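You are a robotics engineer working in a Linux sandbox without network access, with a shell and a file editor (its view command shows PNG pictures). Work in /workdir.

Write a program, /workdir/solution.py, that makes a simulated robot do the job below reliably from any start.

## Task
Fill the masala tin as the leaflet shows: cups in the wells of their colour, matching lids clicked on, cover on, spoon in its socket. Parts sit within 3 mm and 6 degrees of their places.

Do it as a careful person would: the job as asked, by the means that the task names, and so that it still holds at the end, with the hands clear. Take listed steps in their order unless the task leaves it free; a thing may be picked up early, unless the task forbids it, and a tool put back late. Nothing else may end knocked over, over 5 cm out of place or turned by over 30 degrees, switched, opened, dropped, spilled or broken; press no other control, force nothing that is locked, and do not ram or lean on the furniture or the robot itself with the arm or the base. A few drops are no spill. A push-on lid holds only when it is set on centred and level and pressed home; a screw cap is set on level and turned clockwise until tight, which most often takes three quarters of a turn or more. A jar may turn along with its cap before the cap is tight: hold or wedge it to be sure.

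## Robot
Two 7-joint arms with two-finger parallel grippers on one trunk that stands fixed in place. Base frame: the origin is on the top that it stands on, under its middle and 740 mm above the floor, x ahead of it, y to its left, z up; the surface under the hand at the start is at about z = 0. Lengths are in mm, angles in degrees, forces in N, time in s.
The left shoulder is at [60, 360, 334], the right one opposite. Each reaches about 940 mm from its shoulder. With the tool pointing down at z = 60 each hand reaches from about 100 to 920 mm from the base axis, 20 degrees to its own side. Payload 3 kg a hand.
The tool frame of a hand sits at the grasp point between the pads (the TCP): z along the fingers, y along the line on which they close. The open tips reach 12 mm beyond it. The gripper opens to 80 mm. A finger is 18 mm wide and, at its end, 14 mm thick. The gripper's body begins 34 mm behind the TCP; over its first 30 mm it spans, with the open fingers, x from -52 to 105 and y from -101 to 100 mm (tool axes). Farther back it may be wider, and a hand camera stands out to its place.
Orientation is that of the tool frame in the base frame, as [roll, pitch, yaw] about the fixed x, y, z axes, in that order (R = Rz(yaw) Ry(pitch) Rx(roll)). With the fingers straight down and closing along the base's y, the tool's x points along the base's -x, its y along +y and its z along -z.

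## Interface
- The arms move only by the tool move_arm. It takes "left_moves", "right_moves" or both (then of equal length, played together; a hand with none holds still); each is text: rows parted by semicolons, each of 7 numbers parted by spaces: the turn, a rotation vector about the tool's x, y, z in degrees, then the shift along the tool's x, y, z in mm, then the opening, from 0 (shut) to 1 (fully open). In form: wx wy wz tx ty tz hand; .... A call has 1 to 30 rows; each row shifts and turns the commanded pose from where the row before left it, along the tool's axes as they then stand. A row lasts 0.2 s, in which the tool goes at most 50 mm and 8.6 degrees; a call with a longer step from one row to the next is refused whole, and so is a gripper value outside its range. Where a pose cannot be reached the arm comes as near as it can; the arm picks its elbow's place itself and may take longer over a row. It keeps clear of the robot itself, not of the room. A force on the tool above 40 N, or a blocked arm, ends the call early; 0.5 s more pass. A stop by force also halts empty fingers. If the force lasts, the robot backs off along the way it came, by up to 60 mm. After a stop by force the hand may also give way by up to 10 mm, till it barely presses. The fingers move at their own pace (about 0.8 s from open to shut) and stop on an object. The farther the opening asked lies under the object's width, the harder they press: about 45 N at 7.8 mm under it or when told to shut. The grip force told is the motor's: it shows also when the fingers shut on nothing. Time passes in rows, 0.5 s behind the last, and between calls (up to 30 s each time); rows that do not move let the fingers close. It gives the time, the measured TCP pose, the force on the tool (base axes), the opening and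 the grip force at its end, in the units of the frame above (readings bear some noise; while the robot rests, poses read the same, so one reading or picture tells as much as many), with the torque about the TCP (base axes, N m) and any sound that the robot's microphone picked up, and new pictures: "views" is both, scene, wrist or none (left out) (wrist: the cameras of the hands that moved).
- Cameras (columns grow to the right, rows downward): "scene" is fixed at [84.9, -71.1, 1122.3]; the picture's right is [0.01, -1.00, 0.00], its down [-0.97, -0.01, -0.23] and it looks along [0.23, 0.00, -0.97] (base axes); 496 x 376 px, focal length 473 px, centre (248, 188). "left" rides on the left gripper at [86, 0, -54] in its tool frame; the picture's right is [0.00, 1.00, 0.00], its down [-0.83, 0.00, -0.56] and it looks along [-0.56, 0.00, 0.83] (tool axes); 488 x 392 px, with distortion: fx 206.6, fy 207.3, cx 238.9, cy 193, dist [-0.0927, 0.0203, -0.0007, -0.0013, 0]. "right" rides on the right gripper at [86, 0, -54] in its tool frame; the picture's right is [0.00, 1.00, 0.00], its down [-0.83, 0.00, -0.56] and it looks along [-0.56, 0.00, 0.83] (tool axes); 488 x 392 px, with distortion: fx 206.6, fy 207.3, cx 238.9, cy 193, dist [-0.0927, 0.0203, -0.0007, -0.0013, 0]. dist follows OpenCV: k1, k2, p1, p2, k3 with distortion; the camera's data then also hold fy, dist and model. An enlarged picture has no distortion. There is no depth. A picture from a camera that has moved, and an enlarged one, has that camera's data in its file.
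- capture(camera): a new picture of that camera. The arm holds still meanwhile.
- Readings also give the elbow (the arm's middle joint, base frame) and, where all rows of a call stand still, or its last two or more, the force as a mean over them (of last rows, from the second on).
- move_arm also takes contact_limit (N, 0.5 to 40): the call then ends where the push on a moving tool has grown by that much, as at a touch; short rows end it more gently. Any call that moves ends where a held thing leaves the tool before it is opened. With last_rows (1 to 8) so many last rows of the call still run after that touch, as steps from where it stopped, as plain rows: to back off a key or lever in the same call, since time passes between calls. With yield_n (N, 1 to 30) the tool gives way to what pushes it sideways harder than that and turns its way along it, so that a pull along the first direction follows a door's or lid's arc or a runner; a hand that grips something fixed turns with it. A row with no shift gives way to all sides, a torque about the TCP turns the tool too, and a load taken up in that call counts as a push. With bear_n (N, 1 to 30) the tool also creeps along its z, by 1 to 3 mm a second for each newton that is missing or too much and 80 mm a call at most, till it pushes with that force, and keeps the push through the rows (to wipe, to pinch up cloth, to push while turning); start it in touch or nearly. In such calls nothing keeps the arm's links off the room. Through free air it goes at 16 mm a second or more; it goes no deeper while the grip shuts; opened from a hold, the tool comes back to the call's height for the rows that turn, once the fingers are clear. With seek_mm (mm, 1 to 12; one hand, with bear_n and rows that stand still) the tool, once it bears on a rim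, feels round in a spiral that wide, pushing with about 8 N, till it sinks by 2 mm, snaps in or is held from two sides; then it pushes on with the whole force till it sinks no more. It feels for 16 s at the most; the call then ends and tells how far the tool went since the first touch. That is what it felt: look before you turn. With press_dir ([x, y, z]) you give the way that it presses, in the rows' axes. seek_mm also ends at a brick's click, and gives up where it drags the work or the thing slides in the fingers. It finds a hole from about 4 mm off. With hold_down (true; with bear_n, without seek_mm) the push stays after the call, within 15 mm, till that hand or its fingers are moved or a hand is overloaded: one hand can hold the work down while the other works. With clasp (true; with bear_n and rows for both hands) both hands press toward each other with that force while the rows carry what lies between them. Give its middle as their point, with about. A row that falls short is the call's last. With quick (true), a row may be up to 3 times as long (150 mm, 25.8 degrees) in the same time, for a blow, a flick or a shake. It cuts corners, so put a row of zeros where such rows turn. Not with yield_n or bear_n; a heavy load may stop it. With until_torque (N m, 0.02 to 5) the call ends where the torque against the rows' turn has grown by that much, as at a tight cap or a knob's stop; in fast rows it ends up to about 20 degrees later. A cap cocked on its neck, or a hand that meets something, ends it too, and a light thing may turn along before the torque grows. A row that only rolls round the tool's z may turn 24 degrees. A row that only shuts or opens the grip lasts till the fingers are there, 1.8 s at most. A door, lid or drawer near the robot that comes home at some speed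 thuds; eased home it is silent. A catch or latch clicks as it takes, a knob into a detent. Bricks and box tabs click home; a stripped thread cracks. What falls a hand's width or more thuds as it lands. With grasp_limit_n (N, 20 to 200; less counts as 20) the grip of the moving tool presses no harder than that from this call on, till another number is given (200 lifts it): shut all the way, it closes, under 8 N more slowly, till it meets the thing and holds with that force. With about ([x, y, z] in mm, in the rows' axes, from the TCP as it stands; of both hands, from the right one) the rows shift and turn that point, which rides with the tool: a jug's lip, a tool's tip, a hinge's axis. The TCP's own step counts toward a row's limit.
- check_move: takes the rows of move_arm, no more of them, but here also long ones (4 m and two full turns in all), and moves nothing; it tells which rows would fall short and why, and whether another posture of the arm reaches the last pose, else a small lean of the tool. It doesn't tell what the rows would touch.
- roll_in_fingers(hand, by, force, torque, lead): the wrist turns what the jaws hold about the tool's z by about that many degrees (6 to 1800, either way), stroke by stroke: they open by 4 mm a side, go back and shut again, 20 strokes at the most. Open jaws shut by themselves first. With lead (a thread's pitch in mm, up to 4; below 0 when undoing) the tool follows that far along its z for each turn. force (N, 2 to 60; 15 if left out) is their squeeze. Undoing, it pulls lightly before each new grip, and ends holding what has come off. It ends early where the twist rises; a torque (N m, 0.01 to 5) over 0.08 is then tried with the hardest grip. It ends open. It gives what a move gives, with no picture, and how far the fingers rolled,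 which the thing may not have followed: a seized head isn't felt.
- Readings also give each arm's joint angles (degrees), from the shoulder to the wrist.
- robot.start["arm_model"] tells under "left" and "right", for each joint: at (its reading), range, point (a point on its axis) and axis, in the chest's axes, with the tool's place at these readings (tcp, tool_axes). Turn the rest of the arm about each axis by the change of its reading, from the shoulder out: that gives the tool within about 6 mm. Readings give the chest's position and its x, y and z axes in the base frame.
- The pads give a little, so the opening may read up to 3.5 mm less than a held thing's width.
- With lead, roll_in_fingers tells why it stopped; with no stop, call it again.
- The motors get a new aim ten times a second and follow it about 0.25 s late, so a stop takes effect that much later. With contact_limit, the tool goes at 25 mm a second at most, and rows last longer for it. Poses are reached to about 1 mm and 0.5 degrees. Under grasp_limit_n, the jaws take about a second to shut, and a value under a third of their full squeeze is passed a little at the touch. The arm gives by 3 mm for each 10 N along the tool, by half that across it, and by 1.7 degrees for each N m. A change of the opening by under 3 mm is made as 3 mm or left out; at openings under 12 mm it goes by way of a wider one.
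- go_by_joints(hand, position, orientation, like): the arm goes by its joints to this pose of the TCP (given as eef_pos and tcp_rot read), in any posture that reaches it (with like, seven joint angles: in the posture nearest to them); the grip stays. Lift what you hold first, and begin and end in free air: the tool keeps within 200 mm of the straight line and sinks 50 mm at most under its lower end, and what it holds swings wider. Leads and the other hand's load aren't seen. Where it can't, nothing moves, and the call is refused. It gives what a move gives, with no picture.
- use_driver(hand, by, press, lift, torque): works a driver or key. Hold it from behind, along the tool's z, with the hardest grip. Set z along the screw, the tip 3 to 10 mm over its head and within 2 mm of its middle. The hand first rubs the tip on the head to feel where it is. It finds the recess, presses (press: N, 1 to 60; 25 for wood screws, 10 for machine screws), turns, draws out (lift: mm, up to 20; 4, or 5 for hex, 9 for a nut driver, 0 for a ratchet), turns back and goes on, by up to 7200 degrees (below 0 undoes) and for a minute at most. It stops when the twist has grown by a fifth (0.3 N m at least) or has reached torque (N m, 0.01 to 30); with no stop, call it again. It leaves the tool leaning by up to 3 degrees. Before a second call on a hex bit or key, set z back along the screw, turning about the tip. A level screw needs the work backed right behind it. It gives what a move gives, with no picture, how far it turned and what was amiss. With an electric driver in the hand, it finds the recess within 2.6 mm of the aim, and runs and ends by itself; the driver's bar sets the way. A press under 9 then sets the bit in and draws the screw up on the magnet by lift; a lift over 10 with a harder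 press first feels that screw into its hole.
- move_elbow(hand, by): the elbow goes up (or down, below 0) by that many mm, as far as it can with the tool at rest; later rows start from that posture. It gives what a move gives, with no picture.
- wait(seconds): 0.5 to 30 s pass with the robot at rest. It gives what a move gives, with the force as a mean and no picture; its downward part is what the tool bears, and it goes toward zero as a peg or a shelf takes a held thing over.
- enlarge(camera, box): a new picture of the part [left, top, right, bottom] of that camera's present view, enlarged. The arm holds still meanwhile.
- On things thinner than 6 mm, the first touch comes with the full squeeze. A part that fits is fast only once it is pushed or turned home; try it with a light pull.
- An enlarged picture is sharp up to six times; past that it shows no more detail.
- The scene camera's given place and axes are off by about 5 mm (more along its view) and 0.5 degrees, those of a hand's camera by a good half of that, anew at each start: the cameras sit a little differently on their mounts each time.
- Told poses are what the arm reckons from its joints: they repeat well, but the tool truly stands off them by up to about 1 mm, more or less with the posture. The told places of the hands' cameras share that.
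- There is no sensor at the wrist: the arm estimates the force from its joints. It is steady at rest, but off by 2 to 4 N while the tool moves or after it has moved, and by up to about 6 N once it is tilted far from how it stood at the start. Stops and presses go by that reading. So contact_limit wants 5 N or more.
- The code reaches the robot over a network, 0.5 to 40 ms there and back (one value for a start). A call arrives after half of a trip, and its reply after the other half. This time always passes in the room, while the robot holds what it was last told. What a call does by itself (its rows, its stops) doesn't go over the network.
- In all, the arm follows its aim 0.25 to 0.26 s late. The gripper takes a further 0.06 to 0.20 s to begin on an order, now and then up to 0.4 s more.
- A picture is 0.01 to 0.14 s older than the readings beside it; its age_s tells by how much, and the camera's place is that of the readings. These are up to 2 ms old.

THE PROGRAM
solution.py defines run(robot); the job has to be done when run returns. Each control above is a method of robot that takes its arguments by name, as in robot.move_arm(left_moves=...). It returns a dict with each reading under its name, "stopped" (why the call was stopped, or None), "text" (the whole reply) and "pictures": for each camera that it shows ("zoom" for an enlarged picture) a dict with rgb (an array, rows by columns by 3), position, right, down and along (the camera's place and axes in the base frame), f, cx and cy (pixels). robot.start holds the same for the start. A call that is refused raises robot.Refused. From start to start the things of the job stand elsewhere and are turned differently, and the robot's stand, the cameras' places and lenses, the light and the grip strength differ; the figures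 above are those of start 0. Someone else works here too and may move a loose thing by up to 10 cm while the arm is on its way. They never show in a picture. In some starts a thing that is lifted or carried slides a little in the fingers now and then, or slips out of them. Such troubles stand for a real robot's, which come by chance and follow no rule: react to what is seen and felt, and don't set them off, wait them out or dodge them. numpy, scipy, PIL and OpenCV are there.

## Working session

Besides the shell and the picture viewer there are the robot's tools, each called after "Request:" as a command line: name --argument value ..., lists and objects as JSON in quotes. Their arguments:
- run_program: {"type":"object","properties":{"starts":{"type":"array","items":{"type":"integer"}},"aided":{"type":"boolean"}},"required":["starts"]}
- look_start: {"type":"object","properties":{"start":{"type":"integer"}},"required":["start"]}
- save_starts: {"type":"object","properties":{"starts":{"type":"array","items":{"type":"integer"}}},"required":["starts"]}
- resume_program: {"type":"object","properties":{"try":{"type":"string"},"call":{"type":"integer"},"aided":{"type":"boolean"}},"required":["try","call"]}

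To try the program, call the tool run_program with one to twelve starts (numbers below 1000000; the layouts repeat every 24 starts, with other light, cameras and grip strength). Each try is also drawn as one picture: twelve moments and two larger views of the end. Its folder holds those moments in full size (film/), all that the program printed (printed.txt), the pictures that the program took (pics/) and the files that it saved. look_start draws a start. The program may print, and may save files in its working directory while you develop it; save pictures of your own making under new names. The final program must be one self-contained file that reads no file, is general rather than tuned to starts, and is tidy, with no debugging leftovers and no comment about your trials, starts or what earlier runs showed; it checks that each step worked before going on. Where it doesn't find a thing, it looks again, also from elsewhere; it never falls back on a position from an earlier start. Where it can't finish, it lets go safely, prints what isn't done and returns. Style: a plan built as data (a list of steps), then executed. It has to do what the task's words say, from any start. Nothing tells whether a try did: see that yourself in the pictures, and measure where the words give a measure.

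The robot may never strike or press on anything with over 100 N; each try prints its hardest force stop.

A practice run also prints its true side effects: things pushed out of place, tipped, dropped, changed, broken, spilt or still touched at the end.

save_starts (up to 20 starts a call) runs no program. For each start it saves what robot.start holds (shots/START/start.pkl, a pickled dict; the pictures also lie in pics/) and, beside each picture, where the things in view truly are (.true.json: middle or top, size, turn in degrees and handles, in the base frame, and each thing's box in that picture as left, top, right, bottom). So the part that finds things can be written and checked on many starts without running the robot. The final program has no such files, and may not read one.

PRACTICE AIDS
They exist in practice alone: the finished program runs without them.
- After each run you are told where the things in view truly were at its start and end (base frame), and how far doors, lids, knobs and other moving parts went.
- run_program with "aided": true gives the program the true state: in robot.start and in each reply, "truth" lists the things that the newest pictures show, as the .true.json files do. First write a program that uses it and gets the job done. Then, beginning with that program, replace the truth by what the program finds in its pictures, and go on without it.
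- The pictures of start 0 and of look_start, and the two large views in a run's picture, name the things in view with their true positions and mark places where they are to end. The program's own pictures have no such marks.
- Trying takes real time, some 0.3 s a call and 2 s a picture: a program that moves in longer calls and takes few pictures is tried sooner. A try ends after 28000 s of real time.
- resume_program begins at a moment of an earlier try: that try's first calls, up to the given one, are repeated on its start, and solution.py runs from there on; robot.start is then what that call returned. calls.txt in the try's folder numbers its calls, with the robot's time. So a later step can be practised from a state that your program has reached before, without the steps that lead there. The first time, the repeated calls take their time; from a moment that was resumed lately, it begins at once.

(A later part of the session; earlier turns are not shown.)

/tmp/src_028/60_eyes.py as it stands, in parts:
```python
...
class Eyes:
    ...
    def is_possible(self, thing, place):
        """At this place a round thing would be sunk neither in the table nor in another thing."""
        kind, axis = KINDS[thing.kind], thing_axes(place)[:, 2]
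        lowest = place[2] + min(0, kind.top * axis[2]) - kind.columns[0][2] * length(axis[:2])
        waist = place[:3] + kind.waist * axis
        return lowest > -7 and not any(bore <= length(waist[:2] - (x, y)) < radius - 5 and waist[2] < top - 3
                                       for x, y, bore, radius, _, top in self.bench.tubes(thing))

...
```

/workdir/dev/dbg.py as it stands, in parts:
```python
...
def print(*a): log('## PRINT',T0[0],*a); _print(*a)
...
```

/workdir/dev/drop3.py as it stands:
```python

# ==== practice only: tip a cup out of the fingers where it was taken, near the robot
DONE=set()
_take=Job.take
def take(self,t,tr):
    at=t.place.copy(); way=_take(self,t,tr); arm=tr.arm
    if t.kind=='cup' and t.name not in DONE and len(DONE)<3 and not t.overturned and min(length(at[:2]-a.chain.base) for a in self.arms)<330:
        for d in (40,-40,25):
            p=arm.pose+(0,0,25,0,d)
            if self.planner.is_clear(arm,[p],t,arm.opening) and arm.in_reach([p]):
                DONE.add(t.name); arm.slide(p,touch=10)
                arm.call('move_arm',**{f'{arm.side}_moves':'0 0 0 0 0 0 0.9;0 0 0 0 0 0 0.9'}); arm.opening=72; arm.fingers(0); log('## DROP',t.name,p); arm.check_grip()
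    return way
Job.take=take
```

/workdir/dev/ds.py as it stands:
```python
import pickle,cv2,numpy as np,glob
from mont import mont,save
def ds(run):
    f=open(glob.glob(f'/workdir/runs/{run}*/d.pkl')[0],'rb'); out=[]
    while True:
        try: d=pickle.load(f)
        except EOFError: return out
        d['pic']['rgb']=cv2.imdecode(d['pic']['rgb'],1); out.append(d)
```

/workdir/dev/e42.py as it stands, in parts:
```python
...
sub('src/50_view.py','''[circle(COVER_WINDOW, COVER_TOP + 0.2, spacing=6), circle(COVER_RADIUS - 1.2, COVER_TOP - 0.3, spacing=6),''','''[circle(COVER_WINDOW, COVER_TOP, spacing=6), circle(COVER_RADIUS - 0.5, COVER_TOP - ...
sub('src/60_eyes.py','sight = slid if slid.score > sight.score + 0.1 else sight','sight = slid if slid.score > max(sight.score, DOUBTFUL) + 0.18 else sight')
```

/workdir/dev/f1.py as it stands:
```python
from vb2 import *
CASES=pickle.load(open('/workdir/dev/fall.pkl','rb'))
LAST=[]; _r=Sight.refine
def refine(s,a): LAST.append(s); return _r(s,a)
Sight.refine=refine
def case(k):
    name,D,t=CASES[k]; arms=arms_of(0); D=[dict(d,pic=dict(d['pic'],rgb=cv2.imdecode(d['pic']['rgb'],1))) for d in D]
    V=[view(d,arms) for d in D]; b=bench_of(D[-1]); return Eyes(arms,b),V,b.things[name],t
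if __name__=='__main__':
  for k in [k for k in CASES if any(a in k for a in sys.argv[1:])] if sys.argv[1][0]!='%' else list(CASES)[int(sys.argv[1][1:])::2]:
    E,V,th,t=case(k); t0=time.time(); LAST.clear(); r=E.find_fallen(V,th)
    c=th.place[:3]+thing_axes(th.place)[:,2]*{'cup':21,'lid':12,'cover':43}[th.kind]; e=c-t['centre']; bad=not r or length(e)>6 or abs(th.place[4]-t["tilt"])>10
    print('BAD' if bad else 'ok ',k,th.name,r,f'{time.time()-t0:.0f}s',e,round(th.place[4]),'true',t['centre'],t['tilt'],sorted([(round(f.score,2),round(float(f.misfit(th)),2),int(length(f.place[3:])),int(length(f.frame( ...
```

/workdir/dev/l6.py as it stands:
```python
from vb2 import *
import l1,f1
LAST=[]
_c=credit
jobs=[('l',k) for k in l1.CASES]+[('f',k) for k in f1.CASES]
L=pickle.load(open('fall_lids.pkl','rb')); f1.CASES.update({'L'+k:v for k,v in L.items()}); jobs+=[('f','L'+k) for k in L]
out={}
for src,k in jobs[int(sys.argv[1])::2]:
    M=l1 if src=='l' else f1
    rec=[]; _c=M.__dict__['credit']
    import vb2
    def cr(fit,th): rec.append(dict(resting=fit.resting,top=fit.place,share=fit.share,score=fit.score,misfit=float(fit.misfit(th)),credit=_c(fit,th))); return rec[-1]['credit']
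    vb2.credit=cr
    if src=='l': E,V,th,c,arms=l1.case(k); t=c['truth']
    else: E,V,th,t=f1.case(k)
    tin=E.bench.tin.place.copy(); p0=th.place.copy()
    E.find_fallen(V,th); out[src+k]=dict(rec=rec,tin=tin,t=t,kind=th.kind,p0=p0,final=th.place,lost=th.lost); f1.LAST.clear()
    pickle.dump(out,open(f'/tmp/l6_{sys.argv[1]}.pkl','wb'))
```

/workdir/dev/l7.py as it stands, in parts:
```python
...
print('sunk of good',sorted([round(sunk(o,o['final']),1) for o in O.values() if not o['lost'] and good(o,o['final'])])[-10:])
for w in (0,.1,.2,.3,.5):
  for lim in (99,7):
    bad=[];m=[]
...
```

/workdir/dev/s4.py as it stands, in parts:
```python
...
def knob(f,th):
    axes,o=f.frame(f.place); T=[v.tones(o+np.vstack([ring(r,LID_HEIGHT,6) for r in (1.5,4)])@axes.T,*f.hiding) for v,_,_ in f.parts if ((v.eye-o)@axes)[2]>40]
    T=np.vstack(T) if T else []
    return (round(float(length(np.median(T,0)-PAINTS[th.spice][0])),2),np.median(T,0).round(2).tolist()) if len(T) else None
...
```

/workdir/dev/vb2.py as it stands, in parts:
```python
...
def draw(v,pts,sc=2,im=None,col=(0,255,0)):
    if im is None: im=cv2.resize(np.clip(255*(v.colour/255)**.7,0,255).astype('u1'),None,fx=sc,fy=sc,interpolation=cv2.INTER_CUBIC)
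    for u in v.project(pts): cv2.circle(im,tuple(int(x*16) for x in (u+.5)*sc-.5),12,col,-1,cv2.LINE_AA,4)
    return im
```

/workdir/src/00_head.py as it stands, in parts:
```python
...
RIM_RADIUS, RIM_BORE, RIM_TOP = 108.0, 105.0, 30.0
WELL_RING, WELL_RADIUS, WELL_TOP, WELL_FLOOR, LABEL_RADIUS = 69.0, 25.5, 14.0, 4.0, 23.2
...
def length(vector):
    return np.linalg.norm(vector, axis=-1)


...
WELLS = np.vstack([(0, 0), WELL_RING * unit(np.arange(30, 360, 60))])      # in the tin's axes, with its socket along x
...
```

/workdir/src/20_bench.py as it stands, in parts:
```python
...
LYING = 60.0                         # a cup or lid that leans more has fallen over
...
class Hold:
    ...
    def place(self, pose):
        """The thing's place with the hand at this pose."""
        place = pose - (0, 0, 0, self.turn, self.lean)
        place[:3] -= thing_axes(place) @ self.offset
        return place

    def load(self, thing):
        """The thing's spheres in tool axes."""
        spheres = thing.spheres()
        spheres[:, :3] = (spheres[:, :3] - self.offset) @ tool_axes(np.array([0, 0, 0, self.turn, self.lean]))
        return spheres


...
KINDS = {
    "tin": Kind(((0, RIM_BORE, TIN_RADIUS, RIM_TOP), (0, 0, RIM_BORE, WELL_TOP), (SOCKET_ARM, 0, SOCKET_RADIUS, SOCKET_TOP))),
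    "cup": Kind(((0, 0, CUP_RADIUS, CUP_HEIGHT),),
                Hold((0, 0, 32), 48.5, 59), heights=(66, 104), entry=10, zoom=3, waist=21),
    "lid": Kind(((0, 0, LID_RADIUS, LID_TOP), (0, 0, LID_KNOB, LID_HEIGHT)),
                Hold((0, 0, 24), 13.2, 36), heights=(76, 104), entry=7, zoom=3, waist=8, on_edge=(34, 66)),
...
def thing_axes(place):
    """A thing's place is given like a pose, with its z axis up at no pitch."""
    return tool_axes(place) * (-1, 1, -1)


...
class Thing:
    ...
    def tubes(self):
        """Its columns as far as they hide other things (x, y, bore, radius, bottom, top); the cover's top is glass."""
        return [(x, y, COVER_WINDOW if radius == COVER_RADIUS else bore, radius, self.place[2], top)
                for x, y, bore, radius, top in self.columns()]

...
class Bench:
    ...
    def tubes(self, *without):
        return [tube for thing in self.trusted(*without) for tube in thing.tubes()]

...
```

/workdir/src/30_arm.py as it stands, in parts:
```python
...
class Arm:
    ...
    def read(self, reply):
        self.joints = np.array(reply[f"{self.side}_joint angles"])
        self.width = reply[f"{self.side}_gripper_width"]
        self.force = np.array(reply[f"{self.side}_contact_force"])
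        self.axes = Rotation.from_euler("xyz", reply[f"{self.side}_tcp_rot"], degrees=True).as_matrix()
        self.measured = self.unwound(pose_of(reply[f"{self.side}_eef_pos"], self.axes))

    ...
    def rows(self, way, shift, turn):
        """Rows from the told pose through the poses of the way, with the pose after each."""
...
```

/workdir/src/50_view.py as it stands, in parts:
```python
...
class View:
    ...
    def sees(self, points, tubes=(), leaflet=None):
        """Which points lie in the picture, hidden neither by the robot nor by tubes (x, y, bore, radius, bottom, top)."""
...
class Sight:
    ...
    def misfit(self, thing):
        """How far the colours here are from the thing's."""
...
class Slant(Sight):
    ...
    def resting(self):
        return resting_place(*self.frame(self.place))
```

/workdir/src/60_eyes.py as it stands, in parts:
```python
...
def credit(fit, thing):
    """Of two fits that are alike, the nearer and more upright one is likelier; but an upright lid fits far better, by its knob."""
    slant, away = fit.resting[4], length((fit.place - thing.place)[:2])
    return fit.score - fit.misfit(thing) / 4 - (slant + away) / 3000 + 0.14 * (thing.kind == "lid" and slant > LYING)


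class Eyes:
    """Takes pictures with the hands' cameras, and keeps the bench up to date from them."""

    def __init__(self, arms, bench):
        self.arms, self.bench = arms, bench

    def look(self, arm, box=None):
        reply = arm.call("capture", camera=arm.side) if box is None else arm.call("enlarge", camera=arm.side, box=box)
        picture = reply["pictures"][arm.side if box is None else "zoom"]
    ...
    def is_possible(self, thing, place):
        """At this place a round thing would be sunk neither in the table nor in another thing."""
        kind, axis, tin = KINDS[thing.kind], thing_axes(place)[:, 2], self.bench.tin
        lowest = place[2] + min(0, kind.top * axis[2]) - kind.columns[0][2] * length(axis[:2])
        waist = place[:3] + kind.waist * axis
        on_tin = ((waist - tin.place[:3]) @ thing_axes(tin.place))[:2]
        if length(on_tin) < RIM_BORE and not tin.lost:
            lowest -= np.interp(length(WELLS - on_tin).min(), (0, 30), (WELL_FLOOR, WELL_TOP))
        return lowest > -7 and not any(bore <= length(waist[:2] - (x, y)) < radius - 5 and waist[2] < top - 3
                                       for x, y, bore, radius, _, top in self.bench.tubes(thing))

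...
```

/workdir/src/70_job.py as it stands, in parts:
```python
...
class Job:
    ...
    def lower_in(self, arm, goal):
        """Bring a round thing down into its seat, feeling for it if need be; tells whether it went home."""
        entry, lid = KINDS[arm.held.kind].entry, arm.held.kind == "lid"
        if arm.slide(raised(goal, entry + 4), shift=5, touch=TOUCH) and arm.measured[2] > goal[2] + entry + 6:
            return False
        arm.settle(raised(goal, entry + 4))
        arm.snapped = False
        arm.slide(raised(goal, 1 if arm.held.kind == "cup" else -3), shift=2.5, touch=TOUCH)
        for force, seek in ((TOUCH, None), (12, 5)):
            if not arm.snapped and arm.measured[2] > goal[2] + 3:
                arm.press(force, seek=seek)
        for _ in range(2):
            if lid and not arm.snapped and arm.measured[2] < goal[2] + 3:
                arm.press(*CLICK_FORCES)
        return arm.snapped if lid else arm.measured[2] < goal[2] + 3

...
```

```bash
cd /workdir; sed -n '436,472p' runs/065_start239/log.txt | cut -c1-250; grep -h '#  lower' runs/06[2-5]*/log.txt | awk '{print $5}' | sort -n | uniq -c | awk '{printf "%s:%s ",$2,$1}' | cut -c1-600
```

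```text
#  lower True dz 1.31 dxy [-0.1,-0.4] snap False
      l move 623.40 [333.8,-151.9,35.9,676.0,-0.3] F [1.4,2.2,1.8] w 57.80  
      l move 624.70 [334.4,-151.6,104.0,676.0,-0.4] F [0.5,2.0,0.4] w 57.80  
      pic 99
#   is_home cumin cup True 0.68 [1.1,-0.6] err [ 0.3 -0.6  0. ] tilt 0
# STEP mustard cup into its well 624.70
#  take mustard cup left [286.1,-7.6,0.0,44.9,0.0] lean 0.00 turn 0.00 h 254.90 merit 39.20 to [300.8,-213.0,36.0,181.0,0.0]
      l move 625.50 [334.2,-151.7,103.7,676.0,-0.3] F [0.5,2.0,0.5] w 57.80  
      l go_b 627.90 [285.6,-7.1,107.6,614.7,-0.1] F [0.3,1.2,0.5] w 57.80  
      pic 100
      pic 101
    confirm mustard cup True 0.78 0.09 by [2.2,-2.7,0.0,0.0] err [ 0.4 -1.2  0. ] tilt 0
    confirm chilli lid True 0.77 0.10 by [0.6,0.2,0.0,0.0] err [0.5 0.  0. ] tilt 0
    confirm coriander lid True 0.88 0.21 by [0.8,-1.2,0.0,0.0] err ?
      l move 628.90 [289.4,-11.4,108.0,615.3,0.1] F [0.1,1.6,0.5] w 57.80  
      l move 631.20 [288.3,-10.7,62.3,615.3,0.0] F [0.0,0.0,0.5] w 57.80 {'contact_limit': 8.0} 
      pic 102
    confirm mustard cup True 0.83 0.17 by [-0.5,-0.2,0.0,0.0] err [-0.1 -1.5  0. ] tilt 0
      l move 633.00 [288.2,-10.4,32.4,615.3,0.1] F [0.9,1.1,0.7] w 57.80 {'contact_limit': 8.0} 
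      l move 634.40 [288.2,-10.4,32.4,615.3,0.0] F [1.1,1.2,0.8] w 49.00  
      l move 635.50 [288.8,-10.3,98.2,615.3,0.1] F [1.4,-0.7,-0.4] w 49.00  
      l move 638.10 [301.8,-213.8,97.8,541.2,-0.3] F [1.3,3.0,0.0] w 49.00  
      pic 103
      pic 104
    in hand False [0.83, 0.79, 0.68] [1.5,-0.0,1.2,0.0,0.4] err [-0.   0.2  1.6] tilt 0
    confirm tin True 0.79 0.00 by [0.1,0.0,0.0,0.0] err [ 0.1 -0.2  0. ] tilt 0
      l move 639.10 [300.8,-213.0,97.6,541.3,-0.3] F [1.5,2.4,0.5] w 49.00  
      l move 641.60 [300.6,-213.1,49.3,541.3,-0.3] F [0.7,0.0,0.9] w 49.00 {'contact_limit': 8.0} 
      l move 642.30 [299.8,-212.7,48.6,541.3,-0.5] F [0.7,0.2,0.6] w 49.00  
      l move 644.30 [299.4,-213.4,36.3,541.4,-0.5] F [0.1,0.6,2.9] w 49.00 {'contact_limit': 8.0} ['stopped in row 6 (left hand): the force on the tool passed its limit at 40 N (the readings are from after the stop); the commanded pose is now the mea
#  lower True dz 1.09 dxy [-0.4,-0.5] snap False
      l move 645.70 [299.4,-213.4,36.3,541.4,-0.5] F [0.3,0.0,2.0] w 57.80  
      l move 647.00 [299.4,-212.8,104.4,541.4,-0.5] F [0.9,1.3,-1.0] w 57.80  
      pic 105
#   is_home mustard cup True 0.72 [1.5,1.4] err [0.9 1.  0. ] tilt 0
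# STEP fennel lid onto its cup 647.00
#  take fennel lid right [270.9,-525.4,0.0,0.0,0.0] lean 30 turn 0.00 h 330.00 merit 44.62 to [504.2,-72.2,25.5,315.0,30.0]
-3.25:1 -1.22:1 -0.98:1 -0.95:1 -0.67:1 -0.62:1 -0.59:1 -0.43:1 -0.33:1 -0.28:1 -0.20:1 -0.17:1 -0.03:1 0.01:1 0.05:1 0.10:1 0.14:1 0.16:1 0.21:1 0.22:1 0.25:1 0.29:2 0.31:1 0.36:1 0.38:2 0.39:1 0.41:1 0.46:2 0.51:1 0.57:1 0.60:1 0.63:1 0.66:1 0.68:1 0.70:1 0.71:1 0.73:2 0.78:1 0.80:2 0.84:2 0.87:3 0.94:2 0.98:2 0.99:1 1.02:1 1.03:1 1.04:2 1.08:1 1.09:2 1.10:1 1.11:1 1.12:3 1.14:1 1.16:1 1.19:1 1.26:1 1.31:2 1.33:1 1.34:1 1.35:2 1.36:1 1.38:1 1.39:1 1.42:1 1.45:2 1.48:1 1.50:1 1.51:1 1.53:2 1.55:1 1.56:1 1.59:1 1.65:1 1.75:1 1.90:1 1.97:1 4.50:1 
```

```bash
cd /workdir; sed -i 's/arm.slide(raised(goal, 1 if arm.held.kind == "cup" else -3), shift=2.5, touch=TOUCH)/arm.slide(raised(goal, 1 if arm.held.kind == "cup" else -3), shift=1.4, touch=TOUCH)/' src/70_job.py; grep -n 'shift=1.4' src/70_job.py; pgrep -af l6.py; cat /tmp/l6_?.txt; cd dev; python3 l7.py; python3 -c "
import pickle
print(len(pickle.load(open('fall.pkl','rb'))),len(pickle.load(open('fall_lids.pkl','rb'))))"
```

```text
260:        arm.slide(raised(goal, 1 if arm.held.kind == "cup" else -3), shift=1.4, touch=TOUCH)
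99 final bad: [('l228_coriander', False)]
sunk of good [np.float64(4.6), np.float64(4.7), np.float64(4.8), np.float64(4.9), np.float64(5.9), np.float64(6.5), np.float64(6.8), np.float64(10.4), np.float64(10.7), np.float64(10.9)]
0 99 1 ['l228_coriander'] [np.float64(0.08), np.float64(0.16), np.float64(0.17), np.float64(0.18), np.float64(0.18), np.float64(0.2)]
0 7 4 ['l228_coriander', 'f027_27_23-', 'f026_38_39-', 'f027_27_30-'] [np.float64(0.08), np.float64(0.16), np.float64(0.17), np.float64(0.18), np.float64(0.18), np.float64(0.2)]
0.1 99 1 ['l228_coriander'] [np.float64(0.08), np.float64(0.16), np.float64(0.18), np.float64(0.21), np.float64(0.22), np.float64(0.22)]
0.1 7 4 ['l228_coriander', 'f027_27_23-', 'f026_38_39-', 'f027_27_30-'] [np.float64(0.08), np.float64(0.16), np.float64(0.18), np.float64(0.21), np.float64(0.22), np.float64(0.22)]
0.2 99 0 [] [np.float64(0.02), np.float64(0.08), np.float64(0.16), np.float64(0.18), np.float64(0.24), np.float64(0.25)]
0.2 7 3 ['f027_27_23-', 'f026_38_39-', 'f027_27_30-'] [np.float64(0.02), np.float64(0.08), np.float64(0.16), np.float64(0.18), np.float64(0.24), np.float64(0.25)]
0.3 99 0 [] [np.float64(0.06), np.float64(0.08), np.float64(0.16), np.float64(0.18), np.float64(0.26), np.float64(0.28)]
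0.3 7 3 ['f027_27_23-', 'f026_38_39-', 'f027_27_30-'] [np.float64(0.06), np.float64(0.08), np.float64(0.16), np.float64(0.18), np.float64(0.26), np.float64(0.28)]
0.5 99 0 [] [np.float64(0.08), np.float64(0.13), np.float64(0.16), np.float64(0.18), np.float64(0.3), np.float64(0.32)]
0.5 7 3 ['f027_27_23-', 'f026_38_39-', 'f027_27_30-'] [np.float64(0.08), np.float64(0.13), np.float64(0.16), np.float64(0.18), np.float64(0.3), np.float64(0.32)]
151 58
```

```bash
cd /workdir; python3 - <<'E'
p='src/60_eyes.py'; s=open(p).read()
s=s.replace('''        kind, axis, tin = KINDS[thing.kind], thing_axes(place)[:, 2], self.bench.tin
''','''        kind, axis = KINDS[thing.kind], thing_axes(place)[:, 2]
''').replace('''        on_tin = ((waist - tin.place[:3]) @ thing_axes(tin.place))[:2]
        if length(on_tin) < RIM_BORE and not tin.lost:
            lowest -= np.interp(length(WELLS - on_tin).min(), (0, 30), (WELL_FLOOR, WELL_TOP))
''','')
open(p,'w').write(s)
E
for i in $(seq 56); do pgrep -f l6.py >/dev/null || break; sleep 10; done; cd dev; sed -i 's/for lim in (99,7)/for lim in (99,)/; s/for w in (0,.1,.2,.3,.5)/for w in (0,.2,.3,.4,.5,.7)/' l7.py; python3 l7.py | sed 's/np.float64//g'
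```

```text
135 final bad: [('l228_coriander', False)]
sunk of good [(4.9), (5.0), (5.2), (5.5), (5.9), (6.5), (6.8), (10.4), (10.7), (10.9)]
0 99 1 ['l228_coriander'] [(0.06), (0.08), (0.16), (0.17), (0.18), (0.18)]
0.2 99 0 [] [(0.02), (0.08), (0.08), (0.16), (0.18), (0.22)]
0.3 99 0 [] [(0.06), (0.08), (0.09), (0.16), (0.18), (0.2)]
0.4 99 0 [] [(0.08), (0.1), (0.11), (0.16), (0.18), (0.18)]
0.5 99 0 [] [(0.08), (0.12), (0.13), (0.16), (0.16), (0.18)]
0.7 99 1 ['f027_38_110'] [(0.08), (0.14), (0.16), (0.18), (0.21), (0.27)]
```

```bash
cd /workdir/dev; pkill -f l6.py; sleep 1; cp /tmp/l6_0.pkl /tmp/l6a_0.pkl; cp /tmp/l6_1.pkl /tmp/l6a_1.pkl; sed -i "s/^out={}/out={}; jobs=[j for j in jobs if j[1][0]=='L']/" l6.py; export OMP_NUM_THREADS=1 OPENBLAS_NUM_THREADS=1; timeout 480 python3 l6.py 0 & timeout 480 python3 l6.py 1; wait; python3 l7.py | sed 's/np.float64//g'
```

```text
58 final bad: [('fL034_start34_236', True), ('fL034_start34_290', True), ('fL034_start34_344', True), ('fL034_start34_398', True), ('fL034_start34_452', False), ('fL034_start36_200', True), ('fL034_start36_256', True), ('fL034_start36_312', True), ('fL034_start36_368', True), ('fL034_start36_424', True), ('fL034_start40_192', True), ('fL034_start34_263', True), ('fL034_start34_317', True), ('fL034_start34_371', True), ('fL034_start34_425', True), ('fL034_start34_456', False), ('fL034_start36_228', True), ('fL034_start36_284', True), ('fL034_start36_340', True), ('fL034_start36_396', True)]
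sunk of good [(-0.0), (-0.0), (-0.0), (-0.0), (-0.0), (-0.0), (3.2), (3.3), (3.9), (4.7)]
0 99 20 ['fL034_start34_236-', 'fL034_start34_290-', 'fL034_start34_344-', 'fL034_start34_398-', 'fL034_start34_452', 'fL034_start36_200-', 'fL034_start36_256-', 'fL034_start36_312-', 'fL034_start36_368-', 'fL034_start36_424-', 'fL034_start40_192-', 'fL034_start34_263-', 'fL034_start34_317-', 'fL034_start34_371-', 'fL034_start34_425-', 'fL034_start34_456-', 'fL034_start36_228-', 'fL034_start36_284-', 'fL034_start36_340-', 'fL034_start36_396-'] [(0.08), (0.13), (0.14), (0.17), (0.2), (0.2)]
0.2 99 20 ['fL034_start34_236-', 'fL034_start34_290-', 'fL034_start34_344-', 'fL034_start34_398-', 'fL034_start34_452', 'fL034_start36_200-', 'fL034_start36_256-', 'fL034_start36_312-', 'fL034_start36_368-', 'fL034_start36_424-', 'fL034_start40_192-', 'fL034_start34_263-', 'fL034_start34_317-', 'fL034_start34_371-', 'fL034_start34_425-', 'fL034_start34_456-', 'fL034_start36_228-', 'fL034_start36_284-', 'fL034_start36_340-', 'fL034_start36_396-'] [(0.08), (0.13), (0.14), (0.2), (0.22), (0.26)]
0.3 99 20 ['fL034_start34_236-', 'fL034_start34_290-', 'fL034_start34_344-', 'fL034_start34_398-', 'fL034_start34_452', 'fL034_start36_200-', 'fL034_start36_256-', 'fL034_start36_312-', 'fL034_start36_368-', 'fL034_start36_424-', 'fL034_start40_192-', 'fL034_start34_263-', 'fL034_start34_317-', 'fL034_start34_371-', 'fL034_start34_425-', 'fL034_start34_456-', 'fL034_start36_228-', 'fL034_start36_284-', 'fL034_start36_340-', 'fL034_start36_396-'] [(0.08), (0.13), (0.14), (0.2), (0.23), (0.26)]
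0.4 99 20 ['fL034_start34_236-', 'fL034_start34_290-', 'fL034_start34_344-', 'fL034_start34_398-', 'fL034_start34_452', 'fL034_start36_200-', 'fL034_start36_256-', 'fL034_start36_312-', 'fL034_start36_368-', 'fL034_start36_424-', 'fL034_start40_192-', 'fL034_start34_263-', 'fL034_start34_317-', 'fL034_start34_371-', 'fL034_start34_425-', 'fL034_start34_456-', 'fL034_start36_228-', 'fL034_start36_284-', 'fL034_start36_340-', 'fL034_start36_396-'] [(0.08), (0.13), (0.14), (0.2), (0.24), (0.26)]
0.5 99 20 ['fL034_start34_236-', 'fL034_start34_290-', 'fL034_start34_344-', 'fL034_start34_398-', 'fL034_start34_452', 'fL034_start36_200-', 'fL034_start36_256-', 'fL034_start36_312-', 'fL034_start36_368-', 'fL034_start36_424-', 'fL034_start40_192-', 'fL034_start34_263-', 'fL034_start34_317-', 'fL034_start34_371-', 'fL034_start34_425-', 'fL034_start34_456-', 'fL034_start36_228-', 'fL034_start36_284-', 'fL034_start36_340-', 'fL034_start36_396-'] [(0.08), (0.13), (0.13), (0.2), (0.25), (0.26)]
0.7 99 20 ['fL034_start34_236-', 'fL034_start34_290-', 'fL034_start34_344-', 'fL034_start34_398-', 'fL034_start34_452', 'fL034_start36_200-', 'fL034_start36_256-', 'fL034_start36_312-', 'fL034_start36_368-', 'fL034_start36_424-', 'fL034_start40_192-', 'fL034_start34_263-', 'fL034_start34_317-', 'fL034_start34_371-', 'fL034_start34_425-', 'fL034_start34_456-', 'fL034_start36_228-', 'fL034_start36_284-', 'fL034_start36_340-', 'fL034_start36_396-'] [(0.08), (0.13), (0.13), (0.2), (0.26), (0.26)]
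```

```bash
cd /workdir/dev; cat > l10.py <<'E'
from vb2 import *
import f1
f1.CASES=pickle.load(open('fall_lids.pkl','rb')); rows=[]
for k in ['034_start34_236','034_start34_452','034_start36_200','034_start40_192']:
    E,V,th,t=f1.case(k); print(k,th.name,th.place,t,[bool(v.sees(np.array([t['centre']]),E.bench.tubes(th),E.bench.leaflet)[0]) for v in V])
    ims=[cv2.resize(draw(v,np.array([t['centre']]),1),None,fx=.62,fy=.62,interpolation=cv2.INTER_AREA) for v in V[:4]]; ims+=[0*ims[0]]*(4-len(ims)); rows.append(np.hstack(ims))
cv2.imwrite('/workdir/v/l1.png',np.vstack(rows)[...,::-1])
E
python3 l10.py
```

```text
034_start34_236 turmeric lid [ 435.3 -148.     0.     0.     0. ] {'name': 'turmeric lid', 'centre': [780.0, 29.0, 14.0], 'size': [50.0, 50.0, 24.0], 'yaw': 167.0, 'tilt': 6, 'foot_top_z': [-2.0, 30.0]} [False, False, False, False]
034_start34_452 turmeric lid [ 435.3 -148.     0.     0.     0. ] {'name': 'turmeric lid', 'centre': [780.0, 29.0, 14.0], 'size': [50.0, 50.0, 24.0], 'yaw': 167.0, 'tilt': 6, 'foot_top_z': [-2.0, 30.0]} [False, False, False, False]
034_start36_200 mustard lid [283.2  55.8   0.    0.    0. ] {'name': 'mustard lid', 'centre': [278.0, 94.0, 39.0], 'size': [50.0, 50.0, 24.0], 'yaw': -177.0, 'tilt': 88, 'foot_top_z': [3.0, 75.0]} [True, True, True, True]
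034_start40_192 cumin lid [323.9 -75.5   0.    0.    0. ] {'name': 'cumin lid', 'centre': [140.0, -33.0, 12.0], 'size': [50.0, 50.0, 24.0], 'yaw': -171.0, 'tilt': 0, 'foot_top_z': [0.0, 24.0]} [False, True, True, True]
```

View /workdir/v/l1.png

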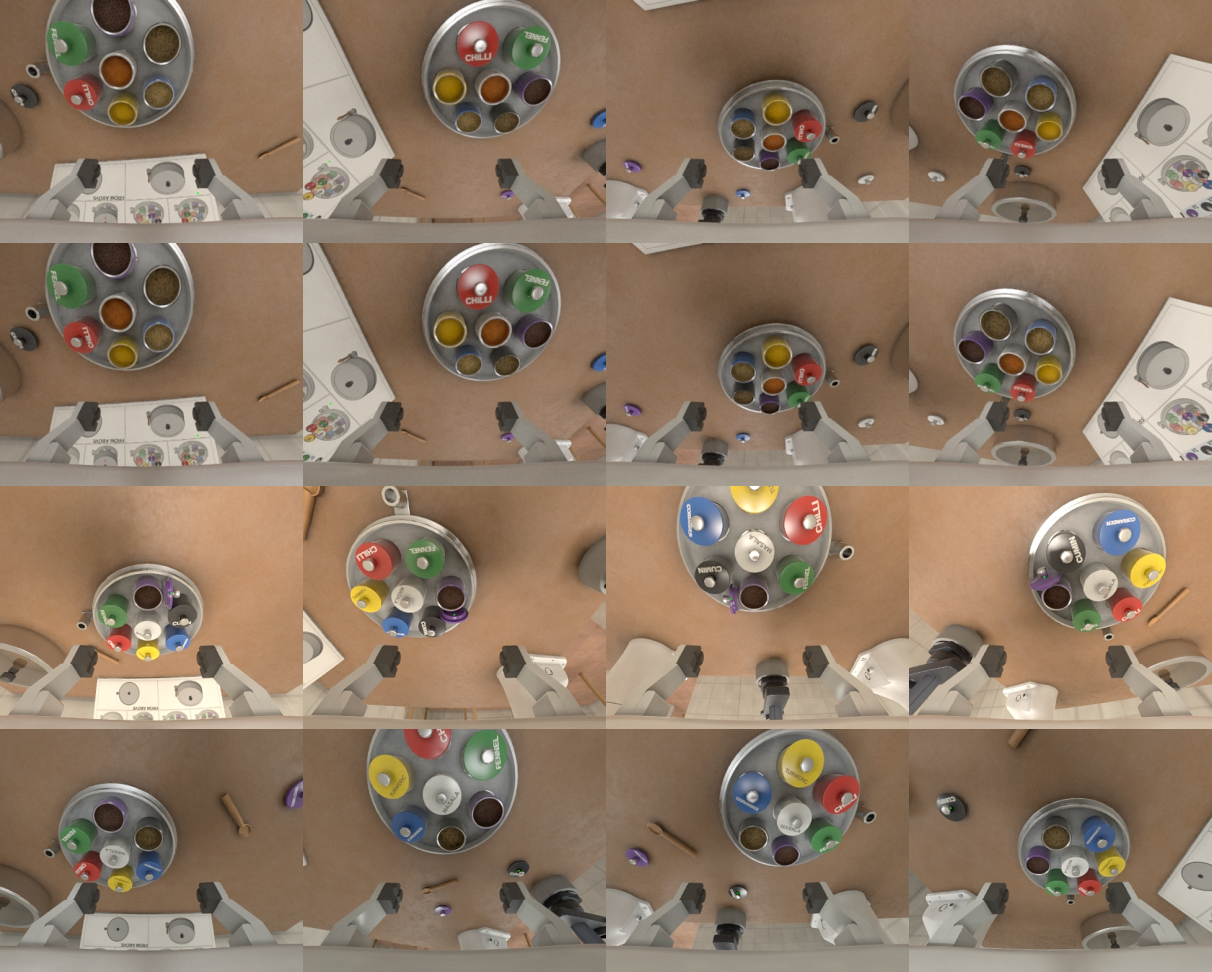

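```bash
cd /workdir; python3 - <<'E'
p='src/60_eyes.py'; s=open(p).read()
old=s[s.index('    """Of two fits that are alike'):s.index("class Eyes:")]
new='''    """Of fits that are alike, the nearer, more upright and less hidden is likelier; an upright lid fits far better, by its knob."""
    slant, away = fit.resting[4], length((fit.place - thing.place)[:2])
    return (fit.score + fit.share / 3 - fit.misfit(thing) / 4 - (slant + away) / 3000
            + 0.14 * (thing.kind == "lid" and slant > LYING))


'''
open(p,'w').write(s.replace(old,new))
E
echo 'del PLAN[10:]' >> dev/drop3.py; dev/mk.sh dev/dbg.py dev/drop3.py
```

```text
(no output)
```

Request:
run_program --starts '[14,23]' --aided true

```text
start 14: the program ran to its end; ended at 1227 s after 560 calls; force stops 0; side effects: none; picture: runs/066_start14/film.png
truly, at the start (base frame, mm): masala tin base middle [350.0, 195.0, 18.0], turned -90.0 degrees; masala cup middle [358.0, 402.0, 21.0], turned 70.0 degrees; turmeric cup middle [575.0, 435.0, 21.0], turned -106.0 degrees; chilli cup middle [494.0, 451.0, 21.0], turned 54.0 degrees; fennel cup middle [260.0, 407.0, 21.0], turned 66.0 degrees; mustard cup middle [414.0, 474.0, 21.0], turned 178.0 degrees; cumin cup middle [171.0, 162.0, 21.0], turned 44.0 degrees; coriander cup middle [521.0, 342.0, 21.0], turned -117.0 degrees; masala tin cover middle [416.0, -112.0, 43.0], turned 117.0 degrees; spice spoon middle [521.0, 176.0, 6.0], turned -162.0 degrees; masala lid middle [176.0, 74.0, 12.0], turned 160.0 degrees; turmeric lid middle [177.0, 277.0, 12.0], turned -145.0 degrees; chilli lid middle [243.0, 651.0, 12.0], turned -138.0 degrees; fennel lid middle [120.0, -200.0, 12.0], turned 134.0 degrees; mustard lid middle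 [380.0, 581.0, 12.0], turned 86.0 degrees; cumin lid middle [151.0, -90.0, 12.0], turned -100.0 degrees
truly, at the end (base frame, mm): masala tin base middle [350.0, 195.0, 18.0], turned -90.0 degrees; masala cup middle [351.0, 210.0, 25.0], turned 55.0 degrees; turmeric cup middle [419.0, 210.0, 25.0], turned -61.0 degrees; chilli cup middle [384.0, 150.0, 25.0], turned 39.0 degrees; fennel cup middle [316.0, 151.0, 25.0], turned 165.0 degrees; mustard cup middle [414.0, 474.0, 21.0], turned 178.0 degrees; cumin cup middle [244.0, 299.0, 25.0], turned 145.0 degrees; coriander cup middle [384.0, 269.0, 25.0], turned -176.0 degrees; masala tin cover middle [416.0, -112.0, 43.0], turned 117.0 degrees; spice spoon middle [260.0, 4.0, 6.0], turned -162.0 degrees; masala lid middle [176.0, 74.0, 12.0], turned 160.0 degrees; turmeric lid middle [175.0, 289.0, 12.0], turned -142.0 degrees; chilli lid middle [243.0, 651.0, 12.0], turned -138.0 degrees; fennel lid middle [120.0, -200.0, 12.0], turned 134.0 degrees; mustard lid middle [380.0, 581.0, 12.0], turned 86.0 degrees; cumin lid middle [151.0, -90.0, 12.0], turned -100.0 degrees
masala cup into its well: the masala cup slipped
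fennel cup into its well: the fennel cup slipped
cumin cup into its well: the cumin cup slipped
cumin cup into its well: not where it was: turmeric lid
cumin cup into its well: the cumin cup wasn't between the fingers
cumin cup into its well: the cumin cup wasn't between the fingers
cumin cup into its well: the cumin cup wasn't between the fingers
cumin cup into its well: no way to take the cumin cup
cumin cup into its well: the cumin cup wasn't between the fingers
cumin cup into its well: the cumin cup wasn't between the fingers
cumin cup into its well: the cumin cup wasn't between the fingers
cumin cup into its well: no room to take the turmeric lid that way
cumin cup into its well: no way to take the cumin cup
cumin cup into its well: no room to take the turmeric lid that way
cumin cup into its well: the cumin cup wasn't between the fingers
cumin cup into its well: the cumin cup wasn't between the fingers
Not done: cumin cup into its well; mustard cup into its well

start 23: the program ran to its end; ended at 399 s after 253 calls; force stops 0; side effects: none; picture: runs/066_start23/film.png
truly, at the start (base frame, mm): masala tin base middle [370.0, -226.0, 18.0], turned -89.0 degrees; masala cup middle [553.0, -80.0, 21.0], turned 22.0 degrees; turmeric cup middle [566.0, 62.0, 21.0], turned -79.0 degrees; chilli cup middle [129.0, 193.0, 21.0], turned 116.0 degrees; fennel cup middle [330.0, -33.0, 21.0], turned -78.0 degrees; mustard cup middle [435.0, -10.0, 21.0], turned 84.0 degrees; cumin cup middle [445.0, 286.0, 21.0], turned -84.0 degrees; coriander cup middle [445.0, 81.0, 21.0], turned 81.0 degrees; masala tin cover middle [479.0, -579.0, 43.0], turned -174.0 degrees; spice spoon middle [532.0, -291.0, 6.0], turned -143.0 degrees; masala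 lid middle [179.0, -324.0, 12.0], turned -55.0 degrees; turmeric lid middle [279.0, 111.0, 12.0], turned -102.0 degrees; chilli lid middle [180.0, 0.0, 12.0], turned -58.0 degrees; fennel lid middle [273.0, -525.0, 12.0], turned 134.0 degrees; mustard lid middle [449.0, 164.0, 12.0], turned -99.0 degrees; cumin lid middle [270.0, -431.0, 12.0], turned -72.0 degrees
truly, at the end (base frame, mm): masala tin base middle [370.0, -226.0, 18.0], turned -89.0 degrees; masala cup middle [370.0, -211.0, 25.0], turned 22.0 degrees; turmeric cup middle [438.0, -210.0, 25.0], turned -167.0 degrees; chilli cup middle [406.0, -270.0, 25.0], turned 132.0 degrees; fennel cup middle [337.0, -272.0, 25.0], turned -77.0 degrees; mustard cup middle [300.0, -213.0, 25.0], turned -4.0 degrees; cumin cup middle [334.0, -152.0, 25.0], turned -68.0 degrees; coriander cup middle [403.0, -152.0, 25.0], turned 52.0 degrees; masala tin cover middle [479.0, -579.0, 43.0], turned -174.0 degrees; spice spoon middle [595.0, 168.0, 6.0], turned -118.0 degrees; masala lid middle [179.0, -324.0, 12.0], turned -55.0 degrees; turmeric lid middle [279.0, 111.0, 12.0], turned -102.0 degrees; chilli lid middle [180.0, 0.0, 12.0], turned -58.0 degrees; fennel lid middle [273.0, -525.0, 12.0], turned 134.0 degrees; mustard lid middle [449.0, 164.0, 12.0], turned -99.0 degrees; cumin lid middle [270.0, -431.0, 12.0], turned -72.0 degrees
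masala cup into its well: the masala cup slipped
The masala tin is filled and closed.
```

```bash
cd /workdir; cp dev/solution_063.py solution.py; grep -n '^##\|^#  take' runs/066_start14/log.txt | tail -62 | cut -c1-215
```

```text
43:#  take spoon left [523.0,189.4,6.0,270.9,0.0] lean 0 turn 0 h 250.94 merit 48.52 to [260.0,12.0,14.0,270.0,0.0]
66:#  take masala cup left [357.5,403.8,0.0,0.0,0.0] lean 15 turn 0.00 h 0.00 merit 45.79 to [503.0,102.0,32.8,0.0,15.0]
84:## DROP masala cup [361.2,402.0,123.8,360.0,55.0]
85:## PRINT 118.40 masala cup into its well: the masala cup slipped
96:## fallen masala cup True 4 29s [299.9,401.9,0.0,0.0,0.0] true ([300.0, 402.0, 21.0], [0.0, 42.0], 0, True)
97:#  take masala cup right [299.9,401.9,0.0,0.0,0.0] lean 15 turn 0.00 h 330.00 merit 34.12 to [592.1,-230.1,32.8,315.0,15.0]
119:#  take masala cup right [589.8,-228.8,0.0,314.7,0.0] lean 0.00 turn 0.00 h 389.65 merit 37.49 to [350.4,209.6,36.0,390.1,0.0]
147:#  take fennel cup right [250.3,407.4,0.0,0.0,0.0] lean 30 turn 0.00 h 330.00 merit 39.18 to [414.2,367.8,33.5,315.0,30.0]
166:## DROP fennel cup [253.8,404.3,124.5,330.0,70.0]
167:## PRINT 242.20 fennel cup into its well: the fennel cup slipped
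179:## fallen fennel cup True 4 28s [182.1,451.9,25.2,150.3,90.3] true ([164.0, 463.0, 25.0], [-7.0, 56.0], 90, True)
188:## fallen fennel cup True 4 33s [181.8,451.1,23.8,148.5,89.0] true ([164.0, 463.0, 25.0], [-7.0, 56.0], 90, True)
189:#  take coriander lid left [210.4,524.9,0.0,0.0,0.0] lean 30 turn 0.00 h 45.00 merit 31.40 to [504.2,586.2,25.5,45.0,30.0]
209:#  take fennel cup left [182.5,451.8,23.8,148.5,89.0] lean 40 turn 0.00 h 373.50 merit 6.89 to [590.0,642.0,23.0,360.0,40.0]
241:## fallen fennel cup True 4 27s [606.6,629.9,23.9,135.7,91.2] true ([591.0, 644.0, 25.0], [-8.0, 58.0], 90, True)
242:#  take fennel cup left [606.6,629.9,23.9,135.7,91.2] lean 76.20 turn 0.00 h 315.70 merit 53.89 to [583.1,642.0,34.6,360.0,46.2]
261:#  take fennel cup left [590.0,641.4,0.0,359.8,0.0] lean 0.00 turn 0.00 h 704.81 merit 33.33 to [315.1,149.0,36.0,750.1,0.0]
291:#  take chilli cup left [497.1,453.4,0.0,0.0,0.0] lean 0.00 turn 0.00 h 330.00 merit 49.63 to [385.7,151.2,36.0,315.0,0.0]
322:#  take turmeric cup left [574.1,436.8,0.0,0.0,0.0] lean 0.00 turn 0.00 h 330.00 merit 48.87 to [420.1,210.5,36.0,375.1,0.0]
351:#  take coriander cup left [521.5,339.8,0.0,0.0,0.0] lean 0.00 turn 0.00 h 315.00 merit 37.91 to [385.2,270.7,36.0,255.5,0.0]
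379:#  take cumin cup right [172.5,162.0,0.0,0.0,0.0] lean 0.00 turn 0.00 h 75.00 merit 43.81 to [315.8,269.3,36.0,135.4,0.0]
398:## DROP cumin cup [171.2,161.3,123.0,435.0,-40.0]
399:## PRINT 589.00 cumin cup into its well: the cumin cup slipped
413:## fallen cumin cup True 4 34s [205.6,253.0,24.0,58.0,89.9] true ([216.0, 271.0, 25.0], [-5.0, 55.0], 90, True)
425:## fallen cumin cup True 4 28s [205.8,252.3,23.6,58.7,89.2] true ([216.0, 271.0, 25.0], [-5.0, 55.0], 90, True)
426:#  take turmeric lid right [176.1,275.7,0.0,0.0,0.0] lean -15 turn 0.00 h 180.00 merit 11.47 to [593.0,-228.0,24.8,180.0,-15.0]
432:##  confirm turmeric lid False 0.00 1.00 by [-8.0,-8.0,0.0,0.0] err [  1.1 -13.3   0. ] tilt 0
434:## PRINT 692.30 cumin cup into its well: not where it was: turmeric lid
448:## fallen turmeric lid True 4 11s [174.5,288.6,-0.0,0.0,0.0] true ([175.0, 289.0, 12.0], [0.0, 24.0], 0, True)
449:#  take cumin cup left [205.3,252.8,23.6,58.7,89.2] lean 40 turn 0.00 h 328.69 merit 11.41 to [500.0,282.0,23.0,315.0,40.0]
464:## PRINT 744.10 cumin cup into its well: the cumin cup wasn't between the fingers
481:## fallen cumin cup True 4 37s [216.3,252.1,22.0,58.9,88.9] true ([226.0, 270.0, 24.0], [-4.0, 52.0], 90, True)
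482:#  take cumin cup right [216.3,252.1,22.0,58.9,88.9] lean 40 turn 0.00 h 328.89 merit 11.04 to [470.0,72.0,23.0,405.0,40.0]
495:## PRINT 812.20 cumin cup into its well: the cumin cup wasn't between the fingers
511:## fallen cumin cup True 4 37s [217.9,256.8,22.7,58.1,90.4] true ([229.0, 275.0, 25.0], [-4.0, 53.0], 90, True)
512:#  take cumin cup right [217.9,256.8,22.7,58.1,90.4] lean 0 turn 0.00 h 148.09 merit 32.60 to [500.0,282.0,23.0,180.0,0.0]
526:## PRINT 871.70 cumin cup into its well: the cumin cup wasn't between the fingers
540:## fallen cumin cup True 4 34s [220.0,260.4,21.8,57.9,89.8] true ([231.0, 278.0, 24.0], [-4.0, 53.0], 90, True)
542:## PRINT 889.50 cumin cup into its well: no way to take the cumin cup
543:#  take cumin cup left [220.0,260.4,21.8,57.9,89.8] lean 40 turn 0.00 h 327.90 merit 12.49 to [500.0,282.0,23.0,315.0,40.0]
558:## PRINT 936.40 cumin cup into its well: the cumin cup wasn't between the fingers
572:## fallen cumin cup True 4 33s [222.9,265.4,22.0,56.8,89.0] true ([234.0, 283.0, 25.0], [-4.0, 53.0], 90, True)
573:#  take cumin cup right [222.9,265.4,22.0,56.8,89.0] lean 40 turn 0.00 h 326.77 merit 15.55 to [470.0,72.0,23.0,450.0,40.0]
587:## PRINT 1000.80 cumin cup into its well: the cumin cup wasn't between the fingers
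599:## fallen cumin cup True 4 46s [225.9,269.1,23.1,56.7,88.7] true ([237.0, 287.0, 25.0], [-4.0, 53.0], 90, True)
600:#  take cumin cup right [225.9,269.1,23.1,56.7,88.7] lean 0 turn 0.00 h 146.71 merit 45.22 to [470.0,72.0,23.0,225.0,0.0]
614:## PRINT 1058.10 cumin cup into its well: the cumin cup wasn't between the fingers
628:## fallen cumin cup True 4 36s [227.4,273.3,21.2,56.5,87.6] true ([239.0, 291.0, 25.0], [-4.0, 53.0], 90, True)
629:#  take turmeric lid right [174.1,288.3,0.0,0.0,0.0] lean 55 turn 0.00 h 270.00 merit -10.72 to [590.0,-234.0,26.8,270.0,55.0]
636:## check right hand would fall short: row 2, 3 (row 2: the arm would meet the robot's body; short by 6.0 mm and 0.0 degrees; another posture of the arm reaches the last pose)
637:## PRINT 1113.00 cumin cup into its well: no room to take the turmeric lid that way
639:## PRINT 1113.00 cumin cup into its well: no way to take the cumin cup
640:#  take turmeric lid right [174.4,288.7,0.0,0.0,0.0] lean 55 turn 0.00 h 270.00 merit -11.63 to [590.0,-234.0,26.8,270.0,55.0]
646:## check right hand would fall short: row 2, 3 (row 2: the arm would meet the robot's body; short by 6.0 mm and 0.0 degrees; another posture of the arm reaches the last pose)
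647:## PRINT 1131.30 cumin cup into its well: no room to take the turmeric lid that way
648:#  take cumin cup left [228.3,274.2,21.2,56.5,87.6] lean 40 turn 0.00 h 326.48 merit 10.19 to [470.0,72.0,23.0,405.0,40.0]
663:## PRINT 1155.00 cumin cup into its well: the cumin cup wasn't between the fingers
677:## fallen cumin cup True 4 37s [230.2,277.6,22.9,55.9,88.1] true ([242.0, 295.0, 25.0], [-4.0, 53.0], 90, True)
678:#  take cumin cup right [230.2,277.6,22.9,55.9,88.1] lean 40 turn 0.00 h 325.93 merit 12.13 to [470.0,72.0,23.0,450.0,40.0]
692:## PRINT 1220.60 cumin cup into its well: the cumin cup wasn't between the fingers
697:## PRINT 1227.20 Not done: cumin cup into its well; mustard cup into its well
```

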